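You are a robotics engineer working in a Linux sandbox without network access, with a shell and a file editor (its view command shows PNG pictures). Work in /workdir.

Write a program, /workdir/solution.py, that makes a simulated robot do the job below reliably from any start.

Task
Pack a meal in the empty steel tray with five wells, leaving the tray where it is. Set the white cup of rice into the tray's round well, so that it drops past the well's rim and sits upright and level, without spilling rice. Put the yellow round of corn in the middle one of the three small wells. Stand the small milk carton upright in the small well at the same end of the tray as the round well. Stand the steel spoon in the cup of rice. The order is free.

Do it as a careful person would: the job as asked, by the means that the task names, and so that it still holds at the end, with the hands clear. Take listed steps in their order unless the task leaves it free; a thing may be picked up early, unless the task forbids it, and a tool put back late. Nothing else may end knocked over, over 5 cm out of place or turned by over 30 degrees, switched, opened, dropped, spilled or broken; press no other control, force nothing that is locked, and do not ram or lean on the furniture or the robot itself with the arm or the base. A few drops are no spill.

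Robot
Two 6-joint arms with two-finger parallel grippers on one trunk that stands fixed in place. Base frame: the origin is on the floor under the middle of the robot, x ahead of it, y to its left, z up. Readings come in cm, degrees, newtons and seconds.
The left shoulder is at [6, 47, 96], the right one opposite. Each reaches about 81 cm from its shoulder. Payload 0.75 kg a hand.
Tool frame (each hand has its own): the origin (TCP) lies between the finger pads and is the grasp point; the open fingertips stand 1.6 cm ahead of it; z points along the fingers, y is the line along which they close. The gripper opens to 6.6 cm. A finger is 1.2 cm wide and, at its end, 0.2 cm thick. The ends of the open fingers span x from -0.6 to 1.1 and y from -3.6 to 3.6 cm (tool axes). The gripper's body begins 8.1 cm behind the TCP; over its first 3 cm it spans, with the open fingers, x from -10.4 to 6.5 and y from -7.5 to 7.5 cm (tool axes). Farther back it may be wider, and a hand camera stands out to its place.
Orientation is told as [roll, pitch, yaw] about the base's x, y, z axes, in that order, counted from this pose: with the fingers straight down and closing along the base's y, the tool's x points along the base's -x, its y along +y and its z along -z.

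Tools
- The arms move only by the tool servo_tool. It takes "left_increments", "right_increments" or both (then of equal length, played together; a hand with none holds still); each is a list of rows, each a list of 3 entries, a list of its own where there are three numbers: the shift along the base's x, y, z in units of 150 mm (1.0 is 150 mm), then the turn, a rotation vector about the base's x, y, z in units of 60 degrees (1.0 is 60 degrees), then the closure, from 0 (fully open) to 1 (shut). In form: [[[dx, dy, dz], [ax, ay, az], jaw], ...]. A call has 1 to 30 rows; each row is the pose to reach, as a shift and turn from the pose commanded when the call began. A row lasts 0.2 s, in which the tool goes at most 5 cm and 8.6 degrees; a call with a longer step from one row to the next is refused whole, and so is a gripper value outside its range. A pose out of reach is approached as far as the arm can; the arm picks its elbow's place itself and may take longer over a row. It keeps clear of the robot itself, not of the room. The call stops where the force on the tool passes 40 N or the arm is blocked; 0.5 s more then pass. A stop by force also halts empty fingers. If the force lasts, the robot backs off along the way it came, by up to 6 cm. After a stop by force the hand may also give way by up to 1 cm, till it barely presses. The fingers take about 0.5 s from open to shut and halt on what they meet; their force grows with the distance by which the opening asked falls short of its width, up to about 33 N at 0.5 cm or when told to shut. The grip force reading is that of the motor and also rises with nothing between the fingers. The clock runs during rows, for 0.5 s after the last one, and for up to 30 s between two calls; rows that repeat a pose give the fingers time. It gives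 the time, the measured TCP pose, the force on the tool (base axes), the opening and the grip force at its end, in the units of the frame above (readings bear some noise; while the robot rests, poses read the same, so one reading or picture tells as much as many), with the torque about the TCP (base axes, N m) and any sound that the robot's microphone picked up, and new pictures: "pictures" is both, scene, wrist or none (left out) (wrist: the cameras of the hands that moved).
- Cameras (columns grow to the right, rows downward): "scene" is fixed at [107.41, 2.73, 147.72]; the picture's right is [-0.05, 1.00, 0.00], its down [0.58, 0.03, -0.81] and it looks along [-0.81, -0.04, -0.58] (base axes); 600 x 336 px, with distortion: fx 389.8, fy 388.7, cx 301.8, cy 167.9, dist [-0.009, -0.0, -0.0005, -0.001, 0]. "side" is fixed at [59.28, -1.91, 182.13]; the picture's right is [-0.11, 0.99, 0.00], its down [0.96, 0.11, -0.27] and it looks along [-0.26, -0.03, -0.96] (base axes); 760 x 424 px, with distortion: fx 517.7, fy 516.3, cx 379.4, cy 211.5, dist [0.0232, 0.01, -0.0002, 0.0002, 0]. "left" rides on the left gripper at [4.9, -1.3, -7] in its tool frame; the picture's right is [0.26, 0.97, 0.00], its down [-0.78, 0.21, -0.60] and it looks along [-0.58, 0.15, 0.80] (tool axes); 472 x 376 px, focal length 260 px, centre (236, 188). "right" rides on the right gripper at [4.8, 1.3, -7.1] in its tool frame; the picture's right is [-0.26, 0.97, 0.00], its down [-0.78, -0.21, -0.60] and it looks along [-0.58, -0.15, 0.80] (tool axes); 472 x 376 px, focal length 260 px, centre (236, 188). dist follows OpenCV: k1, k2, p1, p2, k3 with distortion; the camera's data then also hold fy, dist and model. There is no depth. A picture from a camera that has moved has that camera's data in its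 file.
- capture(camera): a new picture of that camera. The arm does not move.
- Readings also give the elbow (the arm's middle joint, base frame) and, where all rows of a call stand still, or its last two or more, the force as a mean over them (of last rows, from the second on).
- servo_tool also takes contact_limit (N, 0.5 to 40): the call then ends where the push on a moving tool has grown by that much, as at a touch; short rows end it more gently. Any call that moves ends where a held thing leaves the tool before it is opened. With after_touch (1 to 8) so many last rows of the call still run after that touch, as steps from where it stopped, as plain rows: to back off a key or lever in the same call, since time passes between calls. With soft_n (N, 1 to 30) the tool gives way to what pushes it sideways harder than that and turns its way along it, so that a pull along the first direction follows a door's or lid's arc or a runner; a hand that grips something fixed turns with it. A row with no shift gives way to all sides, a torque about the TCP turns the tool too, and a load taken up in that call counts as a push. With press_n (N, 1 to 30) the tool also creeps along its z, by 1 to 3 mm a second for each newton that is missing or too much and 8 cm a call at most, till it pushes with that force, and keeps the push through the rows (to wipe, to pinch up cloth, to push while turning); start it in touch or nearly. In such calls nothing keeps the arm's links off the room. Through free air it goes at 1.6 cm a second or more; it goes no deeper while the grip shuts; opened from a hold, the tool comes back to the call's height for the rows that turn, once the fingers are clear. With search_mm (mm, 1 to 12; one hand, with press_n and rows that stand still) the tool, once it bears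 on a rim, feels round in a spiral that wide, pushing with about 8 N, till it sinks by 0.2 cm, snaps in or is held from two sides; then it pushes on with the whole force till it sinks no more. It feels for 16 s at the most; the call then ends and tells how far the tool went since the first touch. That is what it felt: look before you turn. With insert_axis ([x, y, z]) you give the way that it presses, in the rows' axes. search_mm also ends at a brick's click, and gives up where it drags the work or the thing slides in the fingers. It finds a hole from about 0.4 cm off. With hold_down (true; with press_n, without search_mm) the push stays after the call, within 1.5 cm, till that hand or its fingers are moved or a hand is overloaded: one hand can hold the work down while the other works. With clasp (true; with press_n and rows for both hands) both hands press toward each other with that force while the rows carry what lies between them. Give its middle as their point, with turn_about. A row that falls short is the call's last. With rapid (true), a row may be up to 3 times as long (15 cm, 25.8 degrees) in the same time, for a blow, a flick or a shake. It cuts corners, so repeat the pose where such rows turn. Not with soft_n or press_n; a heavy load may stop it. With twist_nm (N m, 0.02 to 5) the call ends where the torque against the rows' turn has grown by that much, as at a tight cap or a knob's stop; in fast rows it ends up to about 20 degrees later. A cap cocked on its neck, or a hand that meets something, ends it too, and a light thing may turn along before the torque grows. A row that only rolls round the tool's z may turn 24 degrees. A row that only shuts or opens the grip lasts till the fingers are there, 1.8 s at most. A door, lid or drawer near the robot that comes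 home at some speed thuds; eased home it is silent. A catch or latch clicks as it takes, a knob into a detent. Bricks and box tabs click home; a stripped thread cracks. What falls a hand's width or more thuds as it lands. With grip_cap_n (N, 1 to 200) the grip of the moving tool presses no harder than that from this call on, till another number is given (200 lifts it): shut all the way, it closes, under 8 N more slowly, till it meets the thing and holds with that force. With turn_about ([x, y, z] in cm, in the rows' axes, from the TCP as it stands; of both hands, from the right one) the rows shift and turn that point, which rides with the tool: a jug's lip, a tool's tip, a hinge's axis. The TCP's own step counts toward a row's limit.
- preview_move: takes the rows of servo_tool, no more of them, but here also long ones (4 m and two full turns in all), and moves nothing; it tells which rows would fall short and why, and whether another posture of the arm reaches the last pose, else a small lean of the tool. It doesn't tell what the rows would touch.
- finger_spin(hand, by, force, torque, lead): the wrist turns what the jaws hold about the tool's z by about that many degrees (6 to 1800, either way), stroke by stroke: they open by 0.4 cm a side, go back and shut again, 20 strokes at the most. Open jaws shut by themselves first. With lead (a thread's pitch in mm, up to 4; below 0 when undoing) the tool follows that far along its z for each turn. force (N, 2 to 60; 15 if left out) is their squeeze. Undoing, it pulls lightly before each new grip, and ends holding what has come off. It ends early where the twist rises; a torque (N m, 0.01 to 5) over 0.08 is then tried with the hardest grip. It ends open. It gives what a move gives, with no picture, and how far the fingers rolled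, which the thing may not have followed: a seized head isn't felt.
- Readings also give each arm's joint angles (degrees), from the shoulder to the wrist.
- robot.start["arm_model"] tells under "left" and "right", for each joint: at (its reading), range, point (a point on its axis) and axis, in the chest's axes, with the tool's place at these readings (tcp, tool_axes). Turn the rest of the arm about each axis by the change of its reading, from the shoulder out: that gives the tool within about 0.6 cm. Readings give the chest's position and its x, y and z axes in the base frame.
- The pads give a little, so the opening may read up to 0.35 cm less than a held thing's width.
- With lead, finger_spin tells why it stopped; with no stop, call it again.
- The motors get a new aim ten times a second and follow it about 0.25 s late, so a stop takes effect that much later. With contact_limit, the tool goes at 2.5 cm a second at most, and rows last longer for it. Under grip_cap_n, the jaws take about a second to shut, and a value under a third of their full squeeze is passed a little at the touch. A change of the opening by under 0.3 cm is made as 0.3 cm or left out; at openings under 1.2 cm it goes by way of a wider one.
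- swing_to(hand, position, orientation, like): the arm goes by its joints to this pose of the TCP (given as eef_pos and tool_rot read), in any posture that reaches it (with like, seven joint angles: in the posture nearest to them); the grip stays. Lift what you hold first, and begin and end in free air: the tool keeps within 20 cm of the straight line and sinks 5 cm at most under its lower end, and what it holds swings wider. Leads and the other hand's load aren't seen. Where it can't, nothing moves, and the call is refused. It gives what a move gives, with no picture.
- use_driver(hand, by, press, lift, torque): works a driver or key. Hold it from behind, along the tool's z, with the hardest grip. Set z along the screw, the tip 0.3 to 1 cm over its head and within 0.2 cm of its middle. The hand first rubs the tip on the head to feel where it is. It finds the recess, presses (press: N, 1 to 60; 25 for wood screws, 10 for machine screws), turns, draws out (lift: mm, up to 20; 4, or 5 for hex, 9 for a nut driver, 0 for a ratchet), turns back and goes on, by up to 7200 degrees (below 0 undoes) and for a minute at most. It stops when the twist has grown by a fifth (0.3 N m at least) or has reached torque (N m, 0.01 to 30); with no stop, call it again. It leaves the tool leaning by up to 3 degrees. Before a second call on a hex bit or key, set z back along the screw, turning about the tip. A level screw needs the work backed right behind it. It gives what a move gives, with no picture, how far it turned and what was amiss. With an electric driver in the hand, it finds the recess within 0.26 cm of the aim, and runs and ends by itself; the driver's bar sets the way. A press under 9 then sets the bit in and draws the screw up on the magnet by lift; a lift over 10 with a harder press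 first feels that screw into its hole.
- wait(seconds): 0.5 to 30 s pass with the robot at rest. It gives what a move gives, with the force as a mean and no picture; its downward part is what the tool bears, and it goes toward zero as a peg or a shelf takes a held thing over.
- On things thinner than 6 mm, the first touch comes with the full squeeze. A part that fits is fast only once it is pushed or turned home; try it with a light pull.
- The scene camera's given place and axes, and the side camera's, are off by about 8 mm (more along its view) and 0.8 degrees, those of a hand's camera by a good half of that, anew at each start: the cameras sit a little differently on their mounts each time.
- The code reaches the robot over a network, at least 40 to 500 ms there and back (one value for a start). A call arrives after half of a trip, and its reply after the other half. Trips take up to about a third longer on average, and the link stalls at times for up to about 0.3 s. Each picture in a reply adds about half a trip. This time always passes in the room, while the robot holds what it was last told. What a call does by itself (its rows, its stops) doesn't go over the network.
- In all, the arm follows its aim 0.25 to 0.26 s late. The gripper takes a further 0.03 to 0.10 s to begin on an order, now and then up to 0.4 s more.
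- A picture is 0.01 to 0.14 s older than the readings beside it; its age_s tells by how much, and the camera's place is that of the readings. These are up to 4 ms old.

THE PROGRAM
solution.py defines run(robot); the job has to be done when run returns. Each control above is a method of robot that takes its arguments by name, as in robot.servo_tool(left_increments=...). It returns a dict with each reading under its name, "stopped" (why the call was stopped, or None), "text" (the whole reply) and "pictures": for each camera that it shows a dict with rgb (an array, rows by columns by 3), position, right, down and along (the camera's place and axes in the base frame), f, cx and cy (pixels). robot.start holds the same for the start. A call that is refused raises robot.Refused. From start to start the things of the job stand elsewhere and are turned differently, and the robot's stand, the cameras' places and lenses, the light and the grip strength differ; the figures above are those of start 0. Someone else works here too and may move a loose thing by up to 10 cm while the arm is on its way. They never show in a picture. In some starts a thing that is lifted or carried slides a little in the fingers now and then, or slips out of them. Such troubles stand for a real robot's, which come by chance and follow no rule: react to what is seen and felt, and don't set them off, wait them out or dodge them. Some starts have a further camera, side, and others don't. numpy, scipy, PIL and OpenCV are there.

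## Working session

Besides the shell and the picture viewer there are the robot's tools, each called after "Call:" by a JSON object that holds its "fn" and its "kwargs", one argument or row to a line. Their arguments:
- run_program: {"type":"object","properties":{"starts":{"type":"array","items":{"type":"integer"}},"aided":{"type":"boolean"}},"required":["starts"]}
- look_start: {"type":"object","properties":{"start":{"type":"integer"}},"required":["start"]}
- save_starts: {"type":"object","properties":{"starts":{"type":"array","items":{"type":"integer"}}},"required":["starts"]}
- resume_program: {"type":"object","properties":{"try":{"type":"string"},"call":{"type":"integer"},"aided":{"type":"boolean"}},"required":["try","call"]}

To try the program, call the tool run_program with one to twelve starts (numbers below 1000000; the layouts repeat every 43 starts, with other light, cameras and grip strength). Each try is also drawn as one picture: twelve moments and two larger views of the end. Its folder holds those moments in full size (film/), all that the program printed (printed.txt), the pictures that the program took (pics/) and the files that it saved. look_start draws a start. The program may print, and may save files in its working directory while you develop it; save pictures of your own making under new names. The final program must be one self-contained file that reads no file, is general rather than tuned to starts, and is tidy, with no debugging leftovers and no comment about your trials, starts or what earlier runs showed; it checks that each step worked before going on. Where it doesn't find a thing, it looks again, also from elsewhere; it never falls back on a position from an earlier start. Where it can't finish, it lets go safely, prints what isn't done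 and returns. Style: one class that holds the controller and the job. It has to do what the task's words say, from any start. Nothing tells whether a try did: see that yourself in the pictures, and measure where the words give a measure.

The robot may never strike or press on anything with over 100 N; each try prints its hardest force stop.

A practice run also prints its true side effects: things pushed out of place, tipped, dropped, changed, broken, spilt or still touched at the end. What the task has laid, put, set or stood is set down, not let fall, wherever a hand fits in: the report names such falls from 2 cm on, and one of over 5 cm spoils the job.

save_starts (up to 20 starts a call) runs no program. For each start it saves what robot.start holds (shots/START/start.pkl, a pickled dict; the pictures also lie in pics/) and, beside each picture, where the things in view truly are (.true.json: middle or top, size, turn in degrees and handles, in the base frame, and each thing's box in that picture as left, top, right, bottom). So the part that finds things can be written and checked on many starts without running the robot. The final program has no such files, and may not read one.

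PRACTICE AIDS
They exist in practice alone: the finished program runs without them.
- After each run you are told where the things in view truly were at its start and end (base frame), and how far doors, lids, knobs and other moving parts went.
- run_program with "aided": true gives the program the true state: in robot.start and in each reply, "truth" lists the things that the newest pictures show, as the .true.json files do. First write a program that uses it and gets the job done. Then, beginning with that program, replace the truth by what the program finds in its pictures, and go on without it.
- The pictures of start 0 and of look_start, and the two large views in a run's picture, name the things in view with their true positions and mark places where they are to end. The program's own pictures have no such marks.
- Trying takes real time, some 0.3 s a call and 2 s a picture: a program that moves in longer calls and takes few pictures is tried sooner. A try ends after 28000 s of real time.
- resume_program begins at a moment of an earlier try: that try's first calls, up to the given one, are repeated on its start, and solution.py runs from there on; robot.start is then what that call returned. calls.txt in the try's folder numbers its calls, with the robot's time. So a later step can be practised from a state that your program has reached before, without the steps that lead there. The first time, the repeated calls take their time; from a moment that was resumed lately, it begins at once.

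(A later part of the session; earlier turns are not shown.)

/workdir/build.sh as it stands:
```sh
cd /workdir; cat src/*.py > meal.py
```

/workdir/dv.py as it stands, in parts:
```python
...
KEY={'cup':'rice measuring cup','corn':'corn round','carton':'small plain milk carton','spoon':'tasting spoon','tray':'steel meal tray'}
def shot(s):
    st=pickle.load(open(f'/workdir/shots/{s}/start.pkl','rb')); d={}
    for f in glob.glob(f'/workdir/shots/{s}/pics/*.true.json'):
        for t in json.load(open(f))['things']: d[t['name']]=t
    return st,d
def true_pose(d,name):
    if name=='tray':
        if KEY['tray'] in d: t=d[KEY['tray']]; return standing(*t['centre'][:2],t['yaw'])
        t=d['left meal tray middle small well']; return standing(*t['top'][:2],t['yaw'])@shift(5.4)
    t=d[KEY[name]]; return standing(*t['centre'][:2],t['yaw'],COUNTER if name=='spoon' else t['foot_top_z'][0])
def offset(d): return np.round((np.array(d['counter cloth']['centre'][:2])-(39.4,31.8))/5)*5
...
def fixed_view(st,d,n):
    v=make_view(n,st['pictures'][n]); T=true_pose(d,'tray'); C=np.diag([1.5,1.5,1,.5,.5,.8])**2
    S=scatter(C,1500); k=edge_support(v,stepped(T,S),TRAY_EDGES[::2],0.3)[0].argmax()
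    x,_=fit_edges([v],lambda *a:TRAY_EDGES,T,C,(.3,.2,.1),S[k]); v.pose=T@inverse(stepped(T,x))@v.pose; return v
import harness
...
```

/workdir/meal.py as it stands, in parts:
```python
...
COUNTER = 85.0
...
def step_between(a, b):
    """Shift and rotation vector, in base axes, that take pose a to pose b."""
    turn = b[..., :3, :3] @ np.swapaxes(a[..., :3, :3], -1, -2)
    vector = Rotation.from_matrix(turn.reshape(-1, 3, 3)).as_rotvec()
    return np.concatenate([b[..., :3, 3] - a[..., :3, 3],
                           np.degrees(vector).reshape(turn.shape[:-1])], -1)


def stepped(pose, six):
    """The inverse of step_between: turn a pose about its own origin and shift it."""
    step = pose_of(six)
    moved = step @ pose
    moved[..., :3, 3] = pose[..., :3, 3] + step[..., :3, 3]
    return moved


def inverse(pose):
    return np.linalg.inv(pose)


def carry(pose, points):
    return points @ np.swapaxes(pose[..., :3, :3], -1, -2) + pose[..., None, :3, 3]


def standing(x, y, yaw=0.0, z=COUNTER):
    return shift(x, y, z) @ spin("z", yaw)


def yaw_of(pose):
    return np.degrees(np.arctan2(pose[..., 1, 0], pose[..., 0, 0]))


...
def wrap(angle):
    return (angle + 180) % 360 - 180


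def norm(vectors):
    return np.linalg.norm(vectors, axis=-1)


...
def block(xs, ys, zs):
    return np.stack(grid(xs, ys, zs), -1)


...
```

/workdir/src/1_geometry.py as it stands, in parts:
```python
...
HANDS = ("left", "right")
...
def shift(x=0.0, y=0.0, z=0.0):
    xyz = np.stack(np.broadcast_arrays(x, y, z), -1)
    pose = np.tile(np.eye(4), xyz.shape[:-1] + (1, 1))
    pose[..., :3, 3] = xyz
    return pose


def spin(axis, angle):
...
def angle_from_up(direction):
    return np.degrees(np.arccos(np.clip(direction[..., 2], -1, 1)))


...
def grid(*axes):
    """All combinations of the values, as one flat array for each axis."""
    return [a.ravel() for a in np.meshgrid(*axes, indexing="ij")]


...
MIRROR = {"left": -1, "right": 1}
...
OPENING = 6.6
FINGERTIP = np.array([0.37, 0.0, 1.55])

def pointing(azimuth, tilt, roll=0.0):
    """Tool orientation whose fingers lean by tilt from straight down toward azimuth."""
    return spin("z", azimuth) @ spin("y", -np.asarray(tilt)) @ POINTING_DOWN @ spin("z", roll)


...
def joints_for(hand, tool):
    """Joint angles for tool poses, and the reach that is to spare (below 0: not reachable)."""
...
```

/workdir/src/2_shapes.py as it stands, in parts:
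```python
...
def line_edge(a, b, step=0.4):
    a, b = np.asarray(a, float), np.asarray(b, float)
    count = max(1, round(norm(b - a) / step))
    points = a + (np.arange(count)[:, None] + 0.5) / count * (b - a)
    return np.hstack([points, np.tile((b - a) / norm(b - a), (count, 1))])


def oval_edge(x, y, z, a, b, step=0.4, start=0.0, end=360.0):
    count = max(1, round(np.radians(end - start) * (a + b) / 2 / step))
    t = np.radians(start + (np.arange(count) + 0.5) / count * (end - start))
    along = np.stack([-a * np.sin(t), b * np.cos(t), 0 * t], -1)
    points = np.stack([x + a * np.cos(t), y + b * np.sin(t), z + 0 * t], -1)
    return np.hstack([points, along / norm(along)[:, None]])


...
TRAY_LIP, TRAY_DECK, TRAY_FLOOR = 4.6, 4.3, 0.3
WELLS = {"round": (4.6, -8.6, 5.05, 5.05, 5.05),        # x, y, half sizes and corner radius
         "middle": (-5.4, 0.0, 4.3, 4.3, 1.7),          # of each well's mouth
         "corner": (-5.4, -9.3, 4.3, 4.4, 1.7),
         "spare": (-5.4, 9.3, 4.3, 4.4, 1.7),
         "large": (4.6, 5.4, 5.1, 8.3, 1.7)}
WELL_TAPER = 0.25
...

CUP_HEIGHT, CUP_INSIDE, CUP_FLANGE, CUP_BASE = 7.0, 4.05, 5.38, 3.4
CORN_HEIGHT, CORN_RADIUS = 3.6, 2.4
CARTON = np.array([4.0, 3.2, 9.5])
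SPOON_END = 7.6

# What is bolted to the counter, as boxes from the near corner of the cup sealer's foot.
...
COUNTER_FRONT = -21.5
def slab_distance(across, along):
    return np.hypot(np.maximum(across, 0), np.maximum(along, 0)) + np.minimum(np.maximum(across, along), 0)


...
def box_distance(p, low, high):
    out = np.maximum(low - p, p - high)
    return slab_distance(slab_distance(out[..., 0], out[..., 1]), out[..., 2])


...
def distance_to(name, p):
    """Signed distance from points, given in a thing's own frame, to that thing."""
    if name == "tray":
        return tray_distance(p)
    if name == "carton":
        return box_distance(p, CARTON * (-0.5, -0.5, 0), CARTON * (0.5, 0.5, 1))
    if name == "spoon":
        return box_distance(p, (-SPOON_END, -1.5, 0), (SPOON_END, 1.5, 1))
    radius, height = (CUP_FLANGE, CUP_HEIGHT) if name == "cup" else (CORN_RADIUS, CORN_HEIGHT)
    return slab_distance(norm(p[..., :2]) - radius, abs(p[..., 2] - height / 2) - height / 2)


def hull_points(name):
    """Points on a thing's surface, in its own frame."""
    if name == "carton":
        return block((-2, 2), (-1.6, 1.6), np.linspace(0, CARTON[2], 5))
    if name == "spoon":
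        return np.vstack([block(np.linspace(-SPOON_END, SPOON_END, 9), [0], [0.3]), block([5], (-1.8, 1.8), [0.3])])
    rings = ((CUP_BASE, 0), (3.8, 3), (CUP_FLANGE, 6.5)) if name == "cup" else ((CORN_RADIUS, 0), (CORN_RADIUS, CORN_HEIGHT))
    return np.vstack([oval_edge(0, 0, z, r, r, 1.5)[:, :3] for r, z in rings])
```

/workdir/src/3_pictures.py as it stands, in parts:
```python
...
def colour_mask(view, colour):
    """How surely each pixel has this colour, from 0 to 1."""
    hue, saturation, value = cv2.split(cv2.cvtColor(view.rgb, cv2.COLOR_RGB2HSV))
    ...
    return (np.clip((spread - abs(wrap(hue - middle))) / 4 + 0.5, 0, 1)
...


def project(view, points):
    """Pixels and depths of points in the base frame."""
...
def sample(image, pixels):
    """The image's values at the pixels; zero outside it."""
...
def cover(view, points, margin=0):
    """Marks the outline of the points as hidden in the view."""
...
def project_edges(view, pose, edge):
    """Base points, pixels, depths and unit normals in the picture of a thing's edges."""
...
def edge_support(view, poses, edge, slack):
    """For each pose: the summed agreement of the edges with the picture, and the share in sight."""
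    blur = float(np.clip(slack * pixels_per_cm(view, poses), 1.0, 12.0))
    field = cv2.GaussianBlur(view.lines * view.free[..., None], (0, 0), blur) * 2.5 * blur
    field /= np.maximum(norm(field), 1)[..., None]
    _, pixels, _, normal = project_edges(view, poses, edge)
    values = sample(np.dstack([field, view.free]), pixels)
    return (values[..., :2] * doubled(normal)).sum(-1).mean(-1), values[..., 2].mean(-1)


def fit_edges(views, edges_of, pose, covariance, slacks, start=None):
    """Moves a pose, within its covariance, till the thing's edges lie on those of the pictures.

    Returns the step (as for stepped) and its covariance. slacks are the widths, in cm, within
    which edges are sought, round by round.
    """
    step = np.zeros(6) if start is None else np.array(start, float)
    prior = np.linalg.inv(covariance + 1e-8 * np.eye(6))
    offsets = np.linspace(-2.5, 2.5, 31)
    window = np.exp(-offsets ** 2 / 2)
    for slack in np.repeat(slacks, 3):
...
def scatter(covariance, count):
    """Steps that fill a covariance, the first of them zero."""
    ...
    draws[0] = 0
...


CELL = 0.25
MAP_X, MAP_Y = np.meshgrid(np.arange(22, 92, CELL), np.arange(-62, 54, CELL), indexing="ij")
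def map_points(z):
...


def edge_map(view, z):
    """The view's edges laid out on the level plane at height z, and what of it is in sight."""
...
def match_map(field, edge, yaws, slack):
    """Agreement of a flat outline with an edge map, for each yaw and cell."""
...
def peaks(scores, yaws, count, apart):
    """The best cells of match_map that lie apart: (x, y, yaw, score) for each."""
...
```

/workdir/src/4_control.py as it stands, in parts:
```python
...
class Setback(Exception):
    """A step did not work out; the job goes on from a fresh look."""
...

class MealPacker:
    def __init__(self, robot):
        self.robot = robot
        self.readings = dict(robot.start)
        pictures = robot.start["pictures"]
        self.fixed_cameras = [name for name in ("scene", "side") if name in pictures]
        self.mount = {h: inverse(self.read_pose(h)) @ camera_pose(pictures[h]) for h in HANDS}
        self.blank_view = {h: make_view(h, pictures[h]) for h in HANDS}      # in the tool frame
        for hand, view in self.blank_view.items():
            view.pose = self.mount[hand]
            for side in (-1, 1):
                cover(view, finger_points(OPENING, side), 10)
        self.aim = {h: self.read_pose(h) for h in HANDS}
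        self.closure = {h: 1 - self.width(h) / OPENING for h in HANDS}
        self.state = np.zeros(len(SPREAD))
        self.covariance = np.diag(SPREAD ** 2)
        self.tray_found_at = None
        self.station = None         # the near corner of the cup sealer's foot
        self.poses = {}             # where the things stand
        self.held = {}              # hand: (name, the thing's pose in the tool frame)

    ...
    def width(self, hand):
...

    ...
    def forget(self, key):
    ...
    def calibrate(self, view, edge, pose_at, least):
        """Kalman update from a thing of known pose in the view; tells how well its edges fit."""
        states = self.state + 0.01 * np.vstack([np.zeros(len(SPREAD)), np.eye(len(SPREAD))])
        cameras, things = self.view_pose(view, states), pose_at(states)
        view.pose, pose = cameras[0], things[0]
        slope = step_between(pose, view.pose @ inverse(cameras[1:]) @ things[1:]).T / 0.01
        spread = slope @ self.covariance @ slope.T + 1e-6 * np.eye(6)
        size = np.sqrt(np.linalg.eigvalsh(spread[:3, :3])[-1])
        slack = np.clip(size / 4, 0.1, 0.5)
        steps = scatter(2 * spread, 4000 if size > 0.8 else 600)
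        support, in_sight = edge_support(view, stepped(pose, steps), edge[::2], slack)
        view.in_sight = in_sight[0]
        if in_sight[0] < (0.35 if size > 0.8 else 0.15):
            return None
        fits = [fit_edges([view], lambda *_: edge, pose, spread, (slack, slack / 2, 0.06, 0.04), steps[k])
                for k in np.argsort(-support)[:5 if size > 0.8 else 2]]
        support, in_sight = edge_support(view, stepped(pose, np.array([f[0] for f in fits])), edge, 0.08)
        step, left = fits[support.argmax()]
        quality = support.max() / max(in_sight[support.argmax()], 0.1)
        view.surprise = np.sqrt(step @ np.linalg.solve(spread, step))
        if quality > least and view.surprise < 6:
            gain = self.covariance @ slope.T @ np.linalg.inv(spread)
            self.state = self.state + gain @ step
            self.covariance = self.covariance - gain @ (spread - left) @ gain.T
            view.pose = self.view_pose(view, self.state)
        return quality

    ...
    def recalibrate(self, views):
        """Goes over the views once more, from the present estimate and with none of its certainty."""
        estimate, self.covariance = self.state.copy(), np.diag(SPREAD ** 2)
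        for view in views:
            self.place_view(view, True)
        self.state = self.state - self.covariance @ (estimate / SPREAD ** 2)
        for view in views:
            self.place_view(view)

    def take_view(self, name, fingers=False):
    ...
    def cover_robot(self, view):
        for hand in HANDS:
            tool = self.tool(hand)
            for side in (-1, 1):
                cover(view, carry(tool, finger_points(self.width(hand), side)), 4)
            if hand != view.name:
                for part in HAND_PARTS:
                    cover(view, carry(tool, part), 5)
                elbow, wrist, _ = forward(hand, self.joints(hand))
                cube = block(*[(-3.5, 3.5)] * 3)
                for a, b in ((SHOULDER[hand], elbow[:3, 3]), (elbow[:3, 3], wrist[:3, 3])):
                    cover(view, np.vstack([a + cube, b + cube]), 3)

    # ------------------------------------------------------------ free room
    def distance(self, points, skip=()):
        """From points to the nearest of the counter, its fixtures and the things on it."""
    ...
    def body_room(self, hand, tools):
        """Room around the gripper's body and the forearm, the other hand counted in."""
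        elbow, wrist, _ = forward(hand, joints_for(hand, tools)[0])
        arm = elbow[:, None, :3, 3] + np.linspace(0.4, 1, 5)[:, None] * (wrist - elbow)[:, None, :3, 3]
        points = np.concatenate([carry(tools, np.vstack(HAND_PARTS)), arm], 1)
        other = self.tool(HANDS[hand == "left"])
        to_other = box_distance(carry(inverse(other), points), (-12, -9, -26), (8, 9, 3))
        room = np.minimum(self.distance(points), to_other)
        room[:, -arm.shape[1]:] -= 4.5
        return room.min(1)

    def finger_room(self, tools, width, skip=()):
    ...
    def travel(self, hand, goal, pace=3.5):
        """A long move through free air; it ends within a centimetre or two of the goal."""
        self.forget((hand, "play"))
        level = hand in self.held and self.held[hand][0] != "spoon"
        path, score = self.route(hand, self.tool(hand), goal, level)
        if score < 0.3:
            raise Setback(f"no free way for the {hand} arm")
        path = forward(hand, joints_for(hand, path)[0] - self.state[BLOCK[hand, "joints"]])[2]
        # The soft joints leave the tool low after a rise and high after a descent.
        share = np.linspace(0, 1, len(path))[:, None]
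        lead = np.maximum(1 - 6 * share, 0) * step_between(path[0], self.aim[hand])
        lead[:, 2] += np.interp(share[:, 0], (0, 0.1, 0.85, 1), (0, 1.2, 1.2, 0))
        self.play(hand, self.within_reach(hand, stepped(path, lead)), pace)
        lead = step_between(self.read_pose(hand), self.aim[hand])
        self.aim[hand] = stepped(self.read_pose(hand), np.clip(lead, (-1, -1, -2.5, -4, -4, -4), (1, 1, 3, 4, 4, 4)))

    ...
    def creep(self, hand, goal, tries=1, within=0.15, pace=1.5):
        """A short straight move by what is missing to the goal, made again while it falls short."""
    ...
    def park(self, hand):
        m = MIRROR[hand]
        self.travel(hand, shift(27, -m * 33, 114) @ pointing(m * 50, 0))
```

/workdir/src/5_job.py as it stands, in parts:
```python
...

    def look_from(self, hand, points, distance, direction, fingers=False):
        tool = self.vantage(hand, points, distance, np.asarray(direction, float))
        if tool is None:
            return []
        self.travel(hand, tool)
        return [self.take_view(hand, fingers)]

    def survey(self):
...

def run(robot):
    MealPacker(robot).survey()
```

View /workdir/v/a.png

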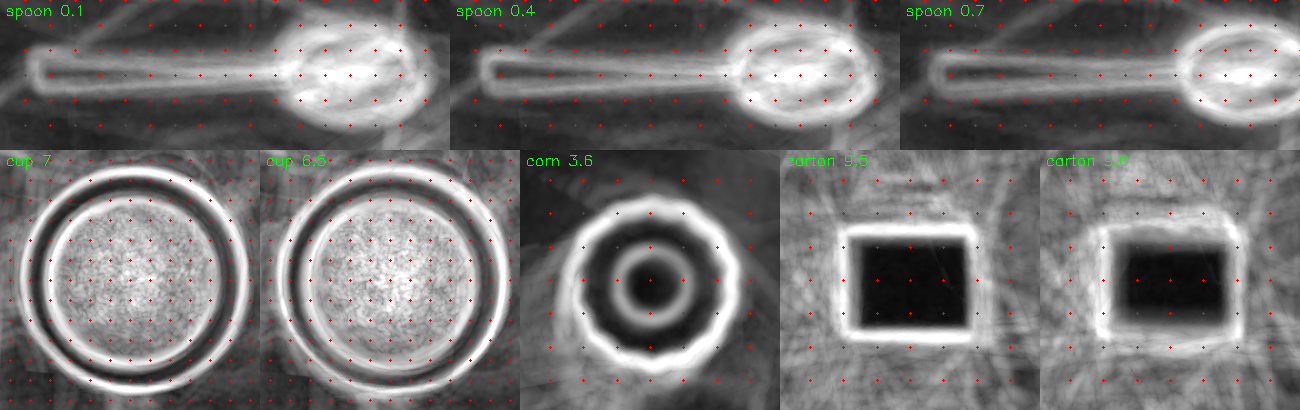

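```bash
cd /workdir; python - <<'E'
s=open('src/2_shapes.py').read()
s=s.replace("4.3, 4.3, 1.7)","4.3, 4.3, 1.9)").replace("4.3, 4.4, 1.7)","4.3, 4.4, 1.9)").replace("5.1, 8.3, 1.7)","5.1, 8.3, 1.9)")
s=s.replace("7.0, 4.05, 5.38, 3.4","7.0, 4.05, 5.4, 3.4")
s=s.replace('''SPOON_END = 7.6
''','''SPOON_END = 7.6                 # the bowl's tip lies at +x, the handle's end at -x
THINGS = ("corn", "cup", "carton", "spoon")

CUP_EDGES = np.vstack([oval_edge(0, 0, CUP_HEIGHT, CUP_INSIDE, CUP_INSIDE),
                       oval_edge(0, 0, CUP_HEIGHT - 0.2, CUP_FLANGE, CUP_FLANGE)])
CORN_EDGES = np.vstack([oval_edge(0, 0, z, r, r, 0.3) for z in (0, CORN_HEIGHT) for r in (1.12, 2.33)])
CARTON_CORNERS = block((-0.5, 0.5), (-0.5, 0.5), (0, 1)) * CARTON
CARTON_EDGES = np.vstack([line_edge(a, b, 0.25 if a[2] == b[2] > 0 else 0.5)
                          for k, a in enumerate(CARTON_CORNERS) for b in CARTON_CORNERS[:k] if (a != b).sum() == 1])
SPOON_EDGES = np.vstack([oval_edge(5.0, 0, 0.75, 2.62, 1.78, 0.25, -165, 165),
                         line_edge((-7.5, -0.6, 0.2), (-7.5, 0.6, 0.2), 0.25),
                         *(line_edge((-7.3, side * 0.7, 0.2), (2.2, side * 0.3, 0.65)) for side in (-1, 1))])
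''',1)
s+='''def own_edges(name, eye):
    """A thing's edges that it doesn't hide itself from an eye in its own frame."""
    if name in ("cup", "spoon"):
        return CUP_EDGES if name == "cup" else SPOON_EDGES
    edge = CARTON_EDGES
    if name == "corn":
        spread = np.arccos(CORN_RADIUS / max(norm(eye[:2]), CORN_RADIUS))
        sides = [CORN_RADIUS * np.array([np.cos(a), np.sin(a)])
                 for a in np.arctan2(eye[1], eye[0]) + np.array([-spread, spread])]
        edge = np.vstack([CORN_EDGES, *(line_edge((*p, 0), (*p, CORN_HEIGHT), 0.3) for p in sides)])
    toward = eye - edge[:, :3]
    return edge[distance_to(name, edge[:, :3] + 0.7 * toward / norm(toward)[:, None]) > -0.03]


def coloured_points(name, eye):
    """Points that are yellow on the corn or blue on the carton, and face an eye in its own frame."""
    if name == "corn":
        points = np.vstack([oval_edge(0, 0, z, r, r, 0.8)[:, :3]
                            for z, r in ((0, 1.7), (1.2, CORN_RADIUS), (2.4, CORN_RADIUS), (CORN_HEIGHT, 1.7))])
    else:
        points = block(np.linspace(-1.4, 1.4, 5), (-1.6, 1.6), (0.5, 1.5, 2.5))
    toward = eye - points
    return points[distance_to(name, points + toward / norm(toward)[:, None]) > 0.25]


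'''
open('src/2_shapes.py','w').write(s)
s=open('src/3_pictures.py').read()
s=s.replace('''def fit_edges(views, edges_of, pose, covariance, slacks, start=None):
    """Moves a pose, within its covariance, till the thing's edges lie on those of the pictures.
''','''def fit_edges(sights, pose, covariance, slacks, start=None):
    """Moves a pose, within its covariance, till the edges of each (view, edge) lie on the picture's.
''').replace('''        for view in views:
            points, pixels, depth, normal = project_edges(view, now, edges_of(view, now))''','''        for view, edge in sights:
            points, pixels, depth, normal = project_edges(view, now, edge)''')
open('src/3_pictures.py','w').write(s)
s=open('src/4_control.py').read()
s=s.replace("fit_edges([view], lambda *_: edge, pose,","fit_edges([(view, edge)], pose,")
open('src/4_control.py','w').write(s)
s=open('src/5_job.py').read()
s=s.replace('''    def look_from(''','''    # ------------------------------------------------------------ finding the things

    def unhidden(self, view, points, name):
        """Which points the view sees past the tray, the fixtures and the other things."""
        toward = view.pose[:3, 3] - points
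        reach = np.minimum(np.geomspace(0.5, 45, 26)[:, None], norm(toward))
        rays = points + reach[..., None] * toward / norm(toward)[:, None]
        return self.distance(rays, (name, "spoon")).min(0) > -0.15

    def sights(self, name, pose, views):
        """(view, the thing's edges that can show in it) for the views that see it at this pose."""
        pairs = []
        for view in views:
            edge = own_edges(name, carry(inverse(pose), view.pose[None, :3, 3])[0])
            points = carry(pose, edge[:, :3])
            if sample(view.free, project(view, points)[0]).sum() > 8:
                edge = edge[self.unhidden(view, points, name)]
                if len(edge) > 8:
                    pairs.append((view, edge))
        return pairs

    def likeness(self, name, pose, views):
        """How well the views bear out the thing at this pose: near 1 if they all show it, 0 if none."""
        agreeing, seen, coloured, shown = 0.0, 25.0, 1.0, 2.0
        for view, edge in self.sights(name, pose, views):
            support, in_sight = edge_support(view, pose, edge, 0.07)
            agreeing += support * len(edge)
            seen += in_sight * len(edge)
            if name in COLOURS:
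                points = carry(pose, coloured_points(name, carry(inverse(pose), view.pose[None, :3, 3])[0]))
                if len(points):
                    pixels = project(view, points)[0]
                    weight = sample(view.free, pixels) * self.unhidden(view, points, name)
                    coloured += sample(colour_mask(view, COLOURS[name]), pixels) @ weight
                    shown += weight.sum()
        return agreeing / seen * min(1.0, 2 * coloured / shown)

    def fit_thing(self, name, guess, views, spread):
        """The thing's pose near a guess, within a spread as for stepped, and its likeness there."""
        covariance = np.diag(np.square(spread, dtype=float))
        sights = self.sights(name, guess, views)
        if not sights:
            return guess, 0.0
        steps = scatter(covariance, 600)
        slack = np.clip(max(spread[:3]) / 4, 0.1, 0.3)
        support = sum(edge_support(view, stepped(guess, steps), edge, slack)[0] * len(edge) for view, edge in sights)
        step = steps[support.argmax()]
        for slacks in ((slack, 0.1), (0.06, 0.04)):
            step = fit_edges(self.sights(name, stepped(guess, step), views), guess, covariance, slacks, step)[0]
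        pose = stepped(guess, step)
        return pose, self.likeness(name, pose, views)

    def colour_map(self, name, views, z):
        """For each cell of the counter, how much the views agree on the thing's colour at height z."""
        votes, seen = 0.0, 0.5
        for view in views:
            pixels = project(view, map_points(COUNTER + z))[0]
            votes = votes + sample(colour_mask(view, COLOURS[name]) * view.free, pixels)
            seen = seen + sample(view.free, pixels)
        return cv2.GaussianBlur(votes / seen, (0, 0), 1.2 / CELL)

    def guesses(self, name, views):
        """Likely poses of a thing that stands as it should, anywhere on the counter."""
        height, edge, yaws = {"cup": (CUP_HEIGHT, CUP_EDGES, [0]),
                              "corn": (CORN_HEIGHT, CORN_EDGES, [0]),
                              "carton": (CARTON[2], CARTON_EDGES[CARTON_EDGES[:, 2] == CARTON[2]], range(0, 180, 10)),
                              "spoon": (0.55, SPOON_EDGES, range(0, 360, 4))}[name]
        maps = [edge_map(view, COUNTER + height) for view in views]
        field = sum(edges for edges, _ in maps) / (sum(free for _, free in maps) + 1)[..., None]
        scores = match_map(field, edge, yaws, 0.2)
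        if name in COLOURS:
            scores += self.colour_map(name, views, 2.0)
        cells = map_points(COUNTER + 1)
        skip = THINGS if name == "spoon" else (*THINGS, "tray")
        scores[:, (self.distance(cells, skip) < 0.5) | (MAP_X < self.station[0] + COUNTER_FRONT - 1)] = -1
        return [standing(x, y, yaw) for x, y, yaw, _ in peaks(scores, yaws, 5, 2.5)]

    def search(self, name, views):
        fits = [self.fit_thing(name, guess, views, ON_COUNTER[name]) for guess in self.guesses(name, views)]
        return sorted(fits, key=lambda fit: -fit[1])

    def look_from(''',1)
open('src/5_job.py','w').write(s)
s=open('src/4_control.py').read()
s=s.replace('''

class MealPacker:''','''
COLOURS = {"corn": "yellow", "carton": "blue"}
# How far a standing thing may be from a guess of its pose.
ON_COUNTER = {"cup": (0.6, 0.6, 0.05, 0.1, 0.1, 0.1), "corn": (0.6, 0.6, 0.05, 0.1, 0.1, 0.1),
              "carton": (0.6, 0.6, 0.05, 0.1, 0.1, 8), "spoon": (0.5, 0.5, 0.05, 0.1, 0.1, 3)}


class MealPacker:''',1)
open('src/4_control.py','w').write(s)
E
sed -i 's/fit_edges(\[v\],lambda \*a:TRAY_EDGES,/fit_edges([(v,TRAY_EDGES)],/' dv.py
sh build.sh; cat >> dv.py <<'E'
def err(name,T,m_tray,d):
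    t=m_tray@inverse(true_pose(d,'tray'))@true_pose(d,name); e=step_between(t,T); a=wrap(yaw_of(T)-yaw_of(t))
    a={'carton':(a+90)%180-90,'spoon':a}.get(name,0); return norm(e[:2]),a
E
cat > t17.py <<'E'
from dv import *
import sys
for s in map(int,sys.argv[1:]):
    poses,st,vs=pickle.load(open(f'/tmp/sv{s}.pkl','rb')); d=shot(s%43)[1]
    m=MealPacker.__new__(MealPacker); m.poses=dict(poses); m.station=st
    for tag,V in (('all',vs),('noside',[v for v in vs if v.name!='side']),('scene+park',[vs[0],vs[2],vs[3]]),('scene',vs[:1])):
        out=[]; t0=time.time()
        for n in THINGS:
            f=m.search(n,V); e=err(n,f[0][0],poses['tray'],d); other=max([q for T,q in f if norm(T[:2,3]-f[0][0][:2,3])>1.5]+[0])
            out.append(f"{n[:4]} {e[0]:4.1f} {e[1]:4.0f} {f[0][1]:.2f}/{other:.2f}")
        print(f'{s:2} {tag:10}',' | '.join(out),round(time.time()-t0))
E
python t17.py 0 2 3 5 10 11
```

```text
 0 all        corn  0.1    0 0.59/0.05 | cup  0.2    0 0.60/0.18 | cart  0.1   -0 0.56/0.12 | spoo  0.1   -1 0.49/0.33 7
 0 noside     corn  0.1    0 0.56/0.06 | cup  0.2    0 0.58/0.15 | cart  0.1   -0 0.57/0.13 | spoo  0.1   -1 0.50/0.31 6
 0 scene+park corn  0.2    0 0.49/0.00 | cup  0.3    0 0.45/0.20 | cart  0.2    1 0.53/0.11 | spoo 36.5  -60 0.28/0.28 3
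 0 scene      corn  0.6    0 0.57/0.19 | cup 20.6    0 0.33/0.32 | cart  0.5   -1 0.40/0.35 | spoo 28.0 -162 0.35/0.35 2
 2 all        corn  0.1    0 0.57/0.04 | cup  0.1    0 0.65/0.28 | cart  0.2    1 0.52/0.34 | spoo  0.1    0 0.58/0.37 7
 2 noside     corn  0.1    0 0.57/0.04 | cup  0.1    0 0.68/0.18 | cart  0.3    1 0.55/0.07 | spoo  0.1    0 0.58/0.40 7
 2 scene+park corn  0.2    0 0.44/0.07 | cup  0.1    0 0.72/0.26 | cart  0.2    1 0.57/0.20 | spoo  0.3    0 0.50/0.18 3
 2 scene      corn 32.7    0 0.04/0.03 | cup  0.1    0 0.66/0.37 | cart 55.3  -69 0.25/0.08 | spoo 20.0  106 0.30/0.30 2
 3 all        corn  0.2    0 0.61/0.00 | cup  0.1    0 0.51/0.19 | cart  0.3    2 0.59/0.07 | spoo  0.4    1 0.51/0.37 8
 3 noside     corn  0.2    0 0.58/0.00 | cup  0.1    0 0.53/0.19 | cart  0.3    2 0.57/0.09 | spoo  0.4    1 0.51/0.36 7
 3 scene+park corn  0.3    0 0.50/0.00 | cup  0.1    0 0.50/0.21 | cart  0.4    4 0.48/0.03 | spoo 27.3  -85 0.38/0.37 3
 3 scene      corn  0.2    0 0.61/0.29 | cup  0.4    0 0.48/0.43 | cart  0.5    1 0.46/0.29 | spoo 26.3  -87 0.39/0.37 2
 5 all        corn  0.2    0 0.51/0.00 | cup  0.1    0 0.66/0.18 | cart  0.2   -3 0.43/0.19 | spoo  0.3   -0 0.44/0.32 7
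 5 noside     corn  0.2    0 0.51/0.00 | cup  0.1    0 0.73/0.17 | cart  0.2   -2 0.49/0.03 | spoo  0.3   -0 0.47/0.33 6
 5 scene+park corn  0.2    0 0.54/0.00 | cup  0.2    0 0.70/0.25 | cart  0.3   -1 0.47/0.12 | spoo 39.7 -116 0.38/0.38 3
 5 scene      corn  0.3    0 0.57/0.23 | cup  0.3    0 0.65/0.36 | cart  3.4  -65 0.27/0.25 | spoo 34.4 -117 0.35/0.27 2
10 all        corn  0.0    0 0.55/0.00 | cup  0.4    0 0.65/0.36 | cart  0.2   -1 0.47/0.05 | spoo  0.4   -0 0.46/0.34 7
10 noside     corn  0.1    0 0.57/0.00 | cup  0.4    0 0.65/0.35 | cart  0.1   -1 0.49/0.06 | spoo  0.4   -0 0.45/0.40 6
10 scene+park corn  0.2    0 0.54/0.04 | cup  0.4    0 0.52/0.25 | cart  0.4   -2 0.54/0.29 | spoo 49.9   82 0.26/0.26 3
10 scene      corn  0.4    0 0.60/0.23 | cup  1.2    0 0.37/0.37 | cart  0.5   -3 0.44/0.19 | spoo 18.5   -0 0.31/0.31 2
11 all        corn  0.1    0 0.65/0.00 | cup  0.2    0 0.55/0.28 | cart  0.1   -0 0.53/0.16 | spoo  0.2   -0 0.61/0.38 8
11 noside     corn  0.1    0 0.66/0.00 | cup  0.2    0 0.54/0.25 | cart  0.1   -0 0.54/0.12 | spoo  0.2   -0 0.59/0.40 7
11 scene+park corn  0.3    0 0.62/0.08 | cup  0.3    0 0.50/0.24 | cart  0.1   -0 0.47/0.19 | spoo 43.4   14 0.44/0.44 3
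11 scene      corn  0.5    0 0.63/0.26 | cup 17.7    0 0.37/0.33 | cart  0.4    3 0.45/0.20 | spoo 43.4   14 0.54/0.47 2
```

```bash
cd /workdir; python - <<'E'
s=open('src/2_shapes.py').read()
a=s.index('    if name == "spoon":\n        return box_distance'); b=s.index('def hull_points')
s=s[:a]+'''    if name == "spoon":
        return np.minimum(box_distance(p, (-SPOON_END, -0.6, 0), (2.4, 0.6, 0.7)),
                          box_distance(p, (2.4, -1.8, 0), (SPOON_END, 1.8, 0.8)))
    r, z = norm(p[..., :2]), p[..., 2]
    if name == "corn":
        return slab_distance(r - CORN_RADIUS, abs(z - CORN_HEIGHT / 2) - CORN_HEIGHT / 2)
    wall = slab_distance(abs(r - CUP_BASE + 0.1 - 0.125 * z) - 0.12, abs(z - 3.5) - 3.5)
    flange = slab_distance(np.maximum(CUP_INSIDE - r, r - CUP_FLANGE), abs(z - 6.4) - 0.6)
    return np.minimum(np.minimum(wall, flange), slab_distance(r - CUP_BASE, abs(z - 1.5) - 1.5))


'''+s[b:]
s+='''def first_part(name, edge):
    """Splits a thing's edges in two parts, both of which must show for it to be believed."""
    if name == "spoon":
        return edge[:, 0] > 2.3
    if name == "cup":
        return norm(edge[:, :2]) < 4.7
    return abs(edge[:, 3]) > 0.7


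'''
open('src/2_shapes.py','w').write(s)
s=open('src/3_pictures.py').read()
s=s.replace('''    """For each pose: the summed agreement of the edges with the picture, and the share in sight."""''','''    """For each pose and edge point: its agreement with the picture, and whether it is in sight."""''')
s=s.replace(".sum(-1).mean(-1), values[..., 2].mean(-1)",".sum(-1), values[..., 2]")
open('src/3_pictures.py','w').write(s)
s=open('src/4_control.py').read()
s=s.replace("support, in_sight = edge_support(view, stepped(pose, steps), edge[::2], slack)","support, in_sight = np.mean(edge_support(view, stepped(pose, steps), edge[::2], slack), -1)")
s=s.replace("support, in_sight = edge_support(view, stepped(pose, np.array([f[0] for f in fits])), edge, 0.08)","support, in_sight = np.mean(edge_support(view, stepped(pose, np.array([f[0] for f in fits])), edge, 0.08), -1)")
s=s.replace('''                    cover(view, np.vstack([a + cube, b + cube]), 3)
''','''                    cover(view, np.vstack([a + cube, b + cube]), 3)
''')
s=s.replace('''        self.held = {} ''','''        self.parked = set()
        self.held = {} ''')
s=s.replace('''        self.forget((hand, "play"))
        level''','''        self.forget((hand, "play"))
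        self.parked.discard(hand)
        level''')
s=s.replace('''        m = MIRROR[hand]
        self.travel(hand, shift(27, -m * 33, 114) @ pointing(m * 50, 0))
''','''        if hand not in self.parked:
            m = MIRROR[hand]
            self.travel(hand, shift(27, -m * 33, 114) @ pointing(m * 50, 0))
            self.parked.add(hand)
''')
s=s.replace('''        other = self.tool(HANDS[hand == "left"])
        to_other = box_distance(carry(inverse(other), points), (-12, -9, -26), (8, 9, 3))
''','''        other = self.tool(other_hand(hand))
        to_other = box_distance(carry(inverse(other), points), (-12, -9, -26), (8, 9, 3))
''')
open('src/4_control.py','w').write(s)
s=open('src/1_geometry.py').read()
s=s.replace('''def pointing(''','''def other_hand(hand):
    return HANDS[hand == "left"]


def backed(tool, distance):
    return tool @ shift(z=-np.asarray(distance))


def lifted(pose, height):
    return shift(z=height) @ pose


def pointing(''',1)
open('src/1_geometry.py','w').write(s)
s=open('src/5_job.py').read()
s=s.replace('''        agreeing, seen, coloured, shown = 0.0, 25.0, 1.0, 2.0
''','''        agreeing, seen, coloured, shown = np.zeros(2), np.full(2, 10.0), 1.0, 2.0
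''').replace('''            agreeing += support * len(edge)
            seen += in_sight * len(edge)
''','''            parts = np.array([first_part(name, edge), ~first_part(name, edge)])
            agreeing += parts @ support
            seen += parts @ in_sight
''').replace("return agreeing / seen * min(","return np.sqrt(np.maximum(agreeing / seen, 0).prod()) * min(")
s=s.replace("edge, slack)[0] * len(edge) for","edge, slack)[0].sum(1) for")
s=s.replace('''        scores = match_map(field, edge, yaws, 0.2)
''','''        part = first_part(name, edge)
        first, second = (match_map(field, edges, yaws, 0.2) for edges in (edge[part], edge[~part]))
        scores = (first + second + 2 * np.minimum(first, second)) / 4
''')
s=s.replace('''        return sorted(fits, key=lambda fit: -fit[1])
''','''        return max(fits, key=lambda fit: fit[1])
''')
a=s.index("def run(robot)"); s=s[:a].rstrip()+"\n\n"
open('src/5_job.py','w').write(s)
E
sed -i 's/TRAY_EDGES\[::2\],0.3)\[0\].argmax/TRAY_EDGES[::2],0.3)[0].sum(1).argmax/' dv.py
cat > src/6_plan.py <<'E'
    # ------------------------------------------------------------ planning

    def well(self, name):
        """The pose of a thing that stands in the middle of its well."""
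        return self.poses["tray"] @ shift(*WELLS[WELL_OF[name]][:2], TRAY_FLOOR)

    def margin(self, hand, tools, width, slack=0.0):
        """How safe tool poses are: 1 with ample room and reach, 0 or less with none."""
        margin = np.minimum(joints_for(hand, tools)[1] / 2, 1.0)
        ok = margin > 0
        if ok.any():
            fingers = (self.finger_room(lifted(tools[ok], slack), width)) / 0.7
            margin[ok] = np.minimum(margin[ok], np.minimum(fingers, self.body_room(hand, tools[ok]) / 2))
        return margin

    def pick_margin(self, hand, name, tools):
        """The same for coming down the fingers' line to a grip, and for lifting from it."""
        opening, slack = GRIP[name].approach, 0.8 * (name == "spoon")
        margin = self.margin(hand, tools, opening, slack)
        for way in (backed(tools, 2), backed(tools, 5), backed(tools, LOOK_DISTANCE), lifted(tools, 3), lifted(tools, LIFT)):
            ok = margin > 0
            margin[ok] = np.minimum(margin[ok], self.margin(hand, way[ok], opening))
        return margin

    def put_margin(self, hand, name, tools):
        opening = GRIP[name].width + GRIP[name].release
        margin = self.margin(hand, tools, opening)
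        for height in (2, 4.5, LIFT):
            ok = margin > 0
            margin[ok] = np.minimum(margin[ok], self.margin(hand, lifted(tools[ok], height), opening))
        return margin

    def without(self, name):
        """Takes a thing off the map for the time of a with block."""
        return Absent(self.poses, name)

    def plan_level(self, hand, name, pose, goal):
        """The best grip that takes a thing to the goal with no turn but about the vertical."""
        azimuths = np.arange(0, 360, 15)
        tilt, roll, side = grid((0, 15, 30, 40, 50), (0, 180), (-1, 1) if name == "cup" else (0,))
        grips = (spin("z", azimuths)[:, None] @ shift(0, side * CUP_PINCH, GRIP[name].height)
                 @ pointing(0, tilt, roll) @ shift(*-PINCH))
        picks, puts = (at @ grips.reshape(-1, 4, 4) for at in (pose, goal))
        square = np.repeat(azimuths % 90 == 0, len(tilt)) | (name != "carton")
        taking = np.full(len(picks), -1.0)
        taking[square] = self.pick_margin(hand, name, picks[square])
        with self.without(name):
            putting = self.put_margin(hand, name, puts)
        taking, putting = taking.reshape(-1, 1, len(tilt)), putting.reshape(1, -1, len(tilt))
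        twist = np.subtract(*(joints_for(hand, tools)[0][:, 5].reshape(shape)
                              for tools, shape in ((picks, taking.shape), (puts, putting.shape))))
        turn = wrap(yaw_of(goal) + azimuths - yaw_of(pose) - azimuths[:, None])[..., None]
        margin = np.where((abs(turn) < 140) & (abs(twist) < 170), np.minimum(taking, putting), -1)
        score = (margin + 0.1 * (taking + putting) - 0.003 * tilt - 0.0005 * abs(turn)
                 + 0.08 * square.reshape(putting.shape))
        i, j, k = np.unravel_index(score.argmax(), score.shape)
        return Record(hand=hand, name=name, pick=pose @ grips[i, k], put=goal @ grips[j, k], goal=goal,
                      margin=margin[i, j, k], score=score[i, j, k])

    def spoon_goals(self):
        """Poses of the spoon with its bowl at the cup's bottom and its handle against the rim."""
        azimuth, face = grid(np.arange(0, 360, 10), (0, 180))
        foot = CUP_INSIDE - 0.35 - (CUP_HEIGHT - SPOON_FOOT) * np.tan(np.radians(SPOON_LEAN))
        return (shift(*self.poses["cup"][:3, 3]) @ spin("z", azimuth) @ shift(foot, 0, SPOON_FOOT)
                @ spin("y", 90 + SPOON_LEAN) @ spin("x", face) @ shift(-SPOON_END, 0, -0.6))

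    def plan_spoon(self, hand, pose):
        along, tilt, roll = grid((-3.0, -4.5, -6.0), (-15, 0, 15, 30, 45), (0, 180))
        grips = shift(along, 0, 0.3 * abs(np.sin(np.radians(tilt)))) @ pointing(0, tilt, roll) @ shift(*-FINGERTIP)
        taking = self.pick_margin(hand, "spoon", pose @ grips)
        goals = self.spoon_goals()
        puts = goals[:, None] @ grips
        with self.without("spoon"):
            putting = self.put_margin(hand, "spoon", puts.reshape(-1, 4, 4)).reshape(len(goals), -1)
        margin = np.minimum(taking, putting)
        wrist_bend = joints_for(hand, puts)[0][..., 4]
        score = (margin + 0.1 * (taking + putting) - 0.002 * abs(tilt - 20) + 0.03 * along
                 + 0.002 * np.minimum(wrist_bend, 45))
        j, k = np.unravel_index(score.argmax(), score.shape)
        return Record(hand=hand, name="spoon", pick=pose @ grips[k], put=puts[j, k], goal=goals[j],
                      margin=margin[j, k], score=score[j, k])

    def plan_direct(self, name):
        pose = self.poses[name]
        plans = [self.plan_spoon(hand, pose) if name == "spoon" else self.plan_level(hand, name, pose, self.well(name))
                 for hand in HANDS]
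        return max(plans, key=lambda plan: plan.score)

E
cat > src/7_act.py <<'E'
    # ------------------------------------------------------------ picking and putting

    def adjust(self, plan, views):
        """Looks at the thing that is to be picked and moves the planned grip along with it."""
        name, before = plan.name, self.poses[plan.name]
        pose, likeness = self.fit_thing(name, before, views, ON_COUNTER[name])
        self.log("adjust", name, pose, likeness)
        if likeness < 0.25:
            del self.poses[name]
            raise Setback(f"the {name} is no longer where it was")
        self.poses[name] = pose
        plan.pick = pose @ inverse(before) @ plan.pick

    def pick(self, plan):
        hand, name, grip = plan.hand, plan.name, GRIP[plan.name]
        self.park(other_hand(hand))
        self.grip(hand, OPENING)
        self.travel(hand, backed(plan.pick, LOOK_DISTANCE))
        views = [self.take_view(hand)]
        self.adjust(plan, views)
        self.creep(hand, backed(plan.pick, 4), 2, 0.4)
        self.adjust(plan, [self.take_view(hand)])
        self.grip(hand, grip.approach)
        self.creep(hand, backed(plan.pick, 2), 2, 0.25)
        if name == "spoon":
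            self.creep(hand, lifted(plan.pick, 0.6), 3, 0.2)
            self.creep(hand, lifted(plan.pick, -0.6))
        else:
            self.creep(hand, plan.pick, 3)
        self.log("at grip", name, step_between(plan.pick, self.tool(hand)))
        self.grip(hand, 0, grip.force)
        self.log("shut", name, self.width(hand), self.readings[f"{hand}_grasp_force"])
        if not grip.least < self.width(hand) < grip.most:
            raise Setback(f"the grip on the {name} is {self.width(hand)} cm wide")
        tool = self.tool(hand)
        self.held[hand] = name, inverse(tool) @ self.poses.pop(name)
        self.creep(hand, lifted(tool, LIFT + 2))

    def look_at_load(self, hand):
        name, in_hand = self.held[hand]
        views = [self.take_view(camera) for camera in (hand, *self.fixed_cameras)]
        guess = self.tool(hand) @ in_hand
        pose, likeness = self.fit_thing(name, guess, views, (0.5, 0.5, 0.7, 5, 5, 3))
        self.log("load", name, pose, likeness, step_between(guess, pose), self.width(hand))
        if likeness > 0.25 and name == "cup":
            self.held[hand] = name, inverse(self.tool(hand)) @ pose

    def put_pose(self, plan):
        """The tool pose that brings what it holds to the goal, turned as was planned."""
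        name, in_hand = self.held[plan.hand]
        if name == "spoon":
            return plan.goal @ inverse(in_hand)
        return standing(*plan.goal[:2, 3], yaw_of(plan.put @ in_hand), plan.goal[2, 3]) @ inverse(in_hand)

    def put(self, plan):
        hand, name = plan.hand, plan.name
        self.look_at_load(hand)
        self.travel(hand, lifted(self.put_pose(plan), LIFT + (2 if name == "spoon" else 0)), 2.0)
        self.look_at_load(hand)
        if name != "spoon":
            plan.goal = self.well(name)
        tool = self.put_pose(plan)
        for height, tries in ((5, 3), (2.5, 2), (1.0, 1), (0, 2)):
            self.creep(hand, lifted(tool, height), tries, 0.2)
        self.log("at put", name, step_between(tool, self.tool(hand)))
        self.poses[name] = self.tool(hand) @ self.held.pop(hand)[1]
        self.grip(hand, self.width(hand) + GRIP[name].release)
        self.creep(hand, backed(self.tool(hand), 8) if name == "spoon" else lifted(self.tool(hand), LIFT + 2))
        self.grip(hand, OPENING)

    def inspect(self, hand, name):
        pose = self.poses[name]
        views = self.look_from(hand, carry(pose, hull_points(name)), 22, (0, 0, -1))
        views += [self.take_view(camera) for camera in self.fixed_cameras]
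        found, likeness = self.fit_thing(name, pose, views, (0.6, 0.6, 0.3, 3, 3, 3) if name != "spoon" else (1, 1, 1, 10, 10, 10))
        self.log("inspect", name, found, likeness)
        self.poses[name] = found

    def log(self, *what):
        pass

    def pack(self):
        views = self.survey()
        for name in THINGS:
            self.poses[name], likeness = self.search(name, views)
            self.log("found", name, self.poses[name], likeness)
        for name in THINGS:
            plan = self.plan_direct(name)
            self.log("plan", name, plan)
            self.pick(plan)
            self.put(plan)
            self.inspect(plan.hand, name)
        for hand in HANDS:
            self.park(hand)


def run(robot):
    MealPacker(robot).pack()
E
python - <<'E'
s=open('/workdir/src/4_control.py').read()
s=s.replace('''

class MealPacker:''','''
WELL_OF = {"corn": "middle", "cup": "round", "carton": "corner"}
# How each thing is held: the height of the pinch, the opening on the way there, the squeeze,
# the widths that tell of a sound grip, and how much wider the fingers go to let go.
GRIP = {"corn": Record(height=2.7, approach=OPENING, force=5, width=4.8, least=4.0, most=5.2, release=0.9),
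        "cup": Record(height=6.1, approach=3.8, force=25, width=1.5, least=0.8, most=2.2, release=1.6),
        "carton": Record(height=8.0, approach=OPENING, force=6, width=4.0, least=2.7, most=4.4, release=1.6),
        "spoon": Record(approach=2.8, force=25, width=1.1, least=0.45, most=1.7, release=1.8)}
PINCH = np.array([0.33, 0.0, 0.75])     # the middle of the fingers' hold, in the tool frame
CUP_PINCH = 4.5                         # from the cup's axis
LOOK_DISTANCE = 10.0
LIFT = 7.0
SPOON_LEAN, SPOON_FOOT = 18.0, 0.6


class Absent:
    def __init__(self, poses, name):
        self.poses, self.name = poses, name

    def __enter__(self):
        self.pose = self.poses.pop(self.name, None)

    def __exit__(self, *_):
        if self.pose is not None:
            self.poses[self.name] = self.pose


class MealPacker:''',1)
open('/workdir/src/4_control.py','w').write(s)
E
sh build.sh; cat > t18.py <<'E'
from dv import *
import sys
def setup(s):
    st,d=shot(s); m=MealPacker.__new__(MealPacker); m.poses={n:true_pose(d,n) for n in KEY}; m.station=np.r_[offset(d)+(50.5,-34),85]
    m.tool=lambda h: shift(27,-MIRROR[h]*33,114)@pointing(MIRROR[h]*50,0); return m
if __name__=='__main__':
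  for s in range(33):
    m=setup(s); out=[]; t0=time.time()
    for n in THINGS:
        p=m.plan_direct(n); out.append(f"{n[:4]} {p.hand[0]} m{p.margin:5.2f} t{angle_from_up(-p.pick[:3,2]):3.0f}/{angle_from_up(-p.put[:3,2]):3.0f}")
        m.poses[n]=p.put@inverse(p.pick)@m.poses[n]
    print(f'{s:2}',' | '.join(out),round(time.time()-t0,1))
E
python t18.py
```

```text
 0 corn l m-0.00 t 30/ 30 | cup r m 1.00 t 30/ 30 | cart l m 1.00 t 30/ 30 | spoo l m 1.00 t 15/ 93 0.9
 1 corn l m 0.24 t 15/ 15 | cup r m 1.00 t 15/ 15 | cart l m 1.00 t  0/  0 | spoo r m 1.00 t 15/ 57 1.2
 2 corn l m-0.02 t 40/ 40 | cup r m 0.97 t 30/ 30 | cart r m 1.00 t 30/ 30 | spoo l m 1.00 t 30/ 78 0.7
 3 corn l m-0.12 t 40/ 40 | cup r m-0.20 t 40/ 40 | cart l m 1.00 t 40/ 40 | spoo r m 1.00 t 30/ 78 0.8
 4 corn l m-0.02 t 40/ 40 | cup r m 1.00 t  0/  0 | cart r m 1.00 t 30/ 30 | spoo r m 1.00 t 15/ 57 1.1
 5 corn l m-0.44 t 50/ 50 | cup r m 1.00 t  0/  0 | cart r m 1.00 t 40/ 40 | spoo r m 1.00 t 15/ 57 0.9
 6 corn l m-0.10 t 30/ 30 | cup r m 0.44 t 40/ 40 | cart l m 1.00 t 50/ 50 | spoo r m 1.00 t 30/ 78 0.5
 7 corn l m-0.01 t 30/ 30 | cup r m 1.00 t 30/ 30 | cart l m 1.00 t 30/ 30 | spoo r m 1.00 t 15/ 57 0.9
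 8 corn l m-0.59 t 40/ 40 | cup r m 1.00 t  0/  0 | cart r m 1.00 t 30/ 30 | spoo r m 1.00 t 15/ 57 0.8
 9 corn l m-0.06 t 15/ 15 | cup r m 1.00 t 30/ 30 | cart l m 1.00 t 15/ 15 | spoo l m 1.00 t  0/ 72 0.9
10 corn r m-0.99 t 50/ 50 | cup r m-0.01 t 40/ 40 | cart r m 1.00 t 50/ 50 | spoo r m 0.61 t 15/ 93 0.5
11 corn l m 0.24 t 15/ 15 | cup r m 1.00 t  0/  0 | cart l m 1.00 t 15/ 15 | spoo r m 0.96 t 15/ 57 1.3
12 corn l m-0.02 t 15/ 15 | cup r m 1.00 t 30/ 30 | cart l m 1.00 t 15/ 15 | spoo r m 1.00 t 15/ 93 0.9
13 corn l m-0.14 t 30/ 30 | cup r m 1.00 t 15/ 15 | cart l m 1.00 t 30/ 30 | spoo r m 1.00 t 15/ 57 0.9
14 corn l m-0.04 t 15/ 15 | cup r m 1.00 t 15/ 15 | cart l m 1.00 t 30/ 30 | spoo r m 1.00 t 15/ 57 1.0
15 corn r m-0.40 t 50/ 50 | cup r m 1.00 t 15/ 15 | cart r m 1.00 t 30/ 30 | spoo r m 1.00 t  0/ 72 0.8
16 corn l m-0.17 t 30/ 30 | cup r m 1.00 t  0/  0 | cart l m 1.00 t 30/ 30 | spoo r m 1.00 t 15/ 57 1.0
17 corn r m-0.13 t 50/ 50 | cup r m 0.56 t 40/ 40 | cart r m 1.00 t 40/ 40 | spoo r m 1.00 t 30/ 78 0.6
18 corn l m-0.39 t 50/ 50 | cup r m 1.00 t  0/  0 | cart l m 1.00 t 40/ 40 | spoo r m 1.00 t 15/ 57 0.8
19 corn l m-0.07 t 50/ 50 | cup l m 0.44 t 40/ 40 | cart l m 1.00 t 40/ 40 | spoo r m 1.00 t 30/ 78 0.9
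20 corn l m-0.07 t 30/ 30 | cup l m-0.13 t 50/ 50 | cart r m-0.06 t 50/ 50 | spoo r m 1.00 t 30/ 78 0.6
21 corn l m 0.24 t 15/ 15 | cup r m 0.56 t 40/ 40 | cart l m 1.00 t 50/ 50 | spoo l m 1.00 t 30/ 78 0.8
22 corn r m-0.36 t 50/ 50 | cup r m 1.00 t 30/ 30 | cart r m 0.56 t 50/ 50 | spoo r m 1.00 t 15/ 57 0.7
23 corn l m-0.47 t 30/ 30 | cup r m 1.00 t  0/  0 | cart l m 1.00 t 40/ 40 | spoo r m 1.00 t 15/ 57 1.0
24 corn l m-0.24 t 30/ 30 | cup r m 0.56 t 40/ 40 | cart r m-0.01 t 50/ 50 | spoo r m 0.99 t 30/ 78 0.6
25 corn r m-0.63 t 40/ 40 | cup r m 1.00 t  0/  0 | cart r m 1.00 t 30/ 30 | spoo r m 1.00 t 15/ 57 1.0
26 corn l m-0.32 t 40/ 40 | cup r m 1.00 t 15/ 15 | cart l m 1.00 t 50/ 50 | spoo r m 1.00 t 15/ 57 0.9
27 corn l m 0.81 t  0/  0 | cup r m 1.00 t 30/ 30 | cart l m 1.00 t  0/  0 | spoo r m 1.00 t 15/ 57 1.2
28 corn l m-0.02 t 30/ 30 | cup r m 1.00 t 30/ 30 | cart l m 1.00 t 40/ 40 | spoo l m 1.00 t 30/ 78 0.7
29 corn l m-0.00 t 30/ 30 | cup l m-0.01 t 50/ 50 | cart l m 1.00 t 40/ 40 | spoo l m 1.00 t 15/ 57 0.9
30 corn l m-0.04 t 15/ 15 | cup l m-0.11 t 50/ 50 | cart l m 1.00 t 50/ 50 | spoo l m 1.00 t 15/ 57 0.7
31 corn l m-0.32 t 30/ 30 | cup r m 1.00 t 15/ 15 | cart l m 1.00 t 30/ 30 | spoo l m 1.00 t 15/ 93 1.0
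32 corn l m-0.13 t 30/ 30 | cup r m 1.00 t 30/ 30 | cart r m 1.00 t 40/ 40 | spoo r m 1.00 t 15/ 57 0.7
```

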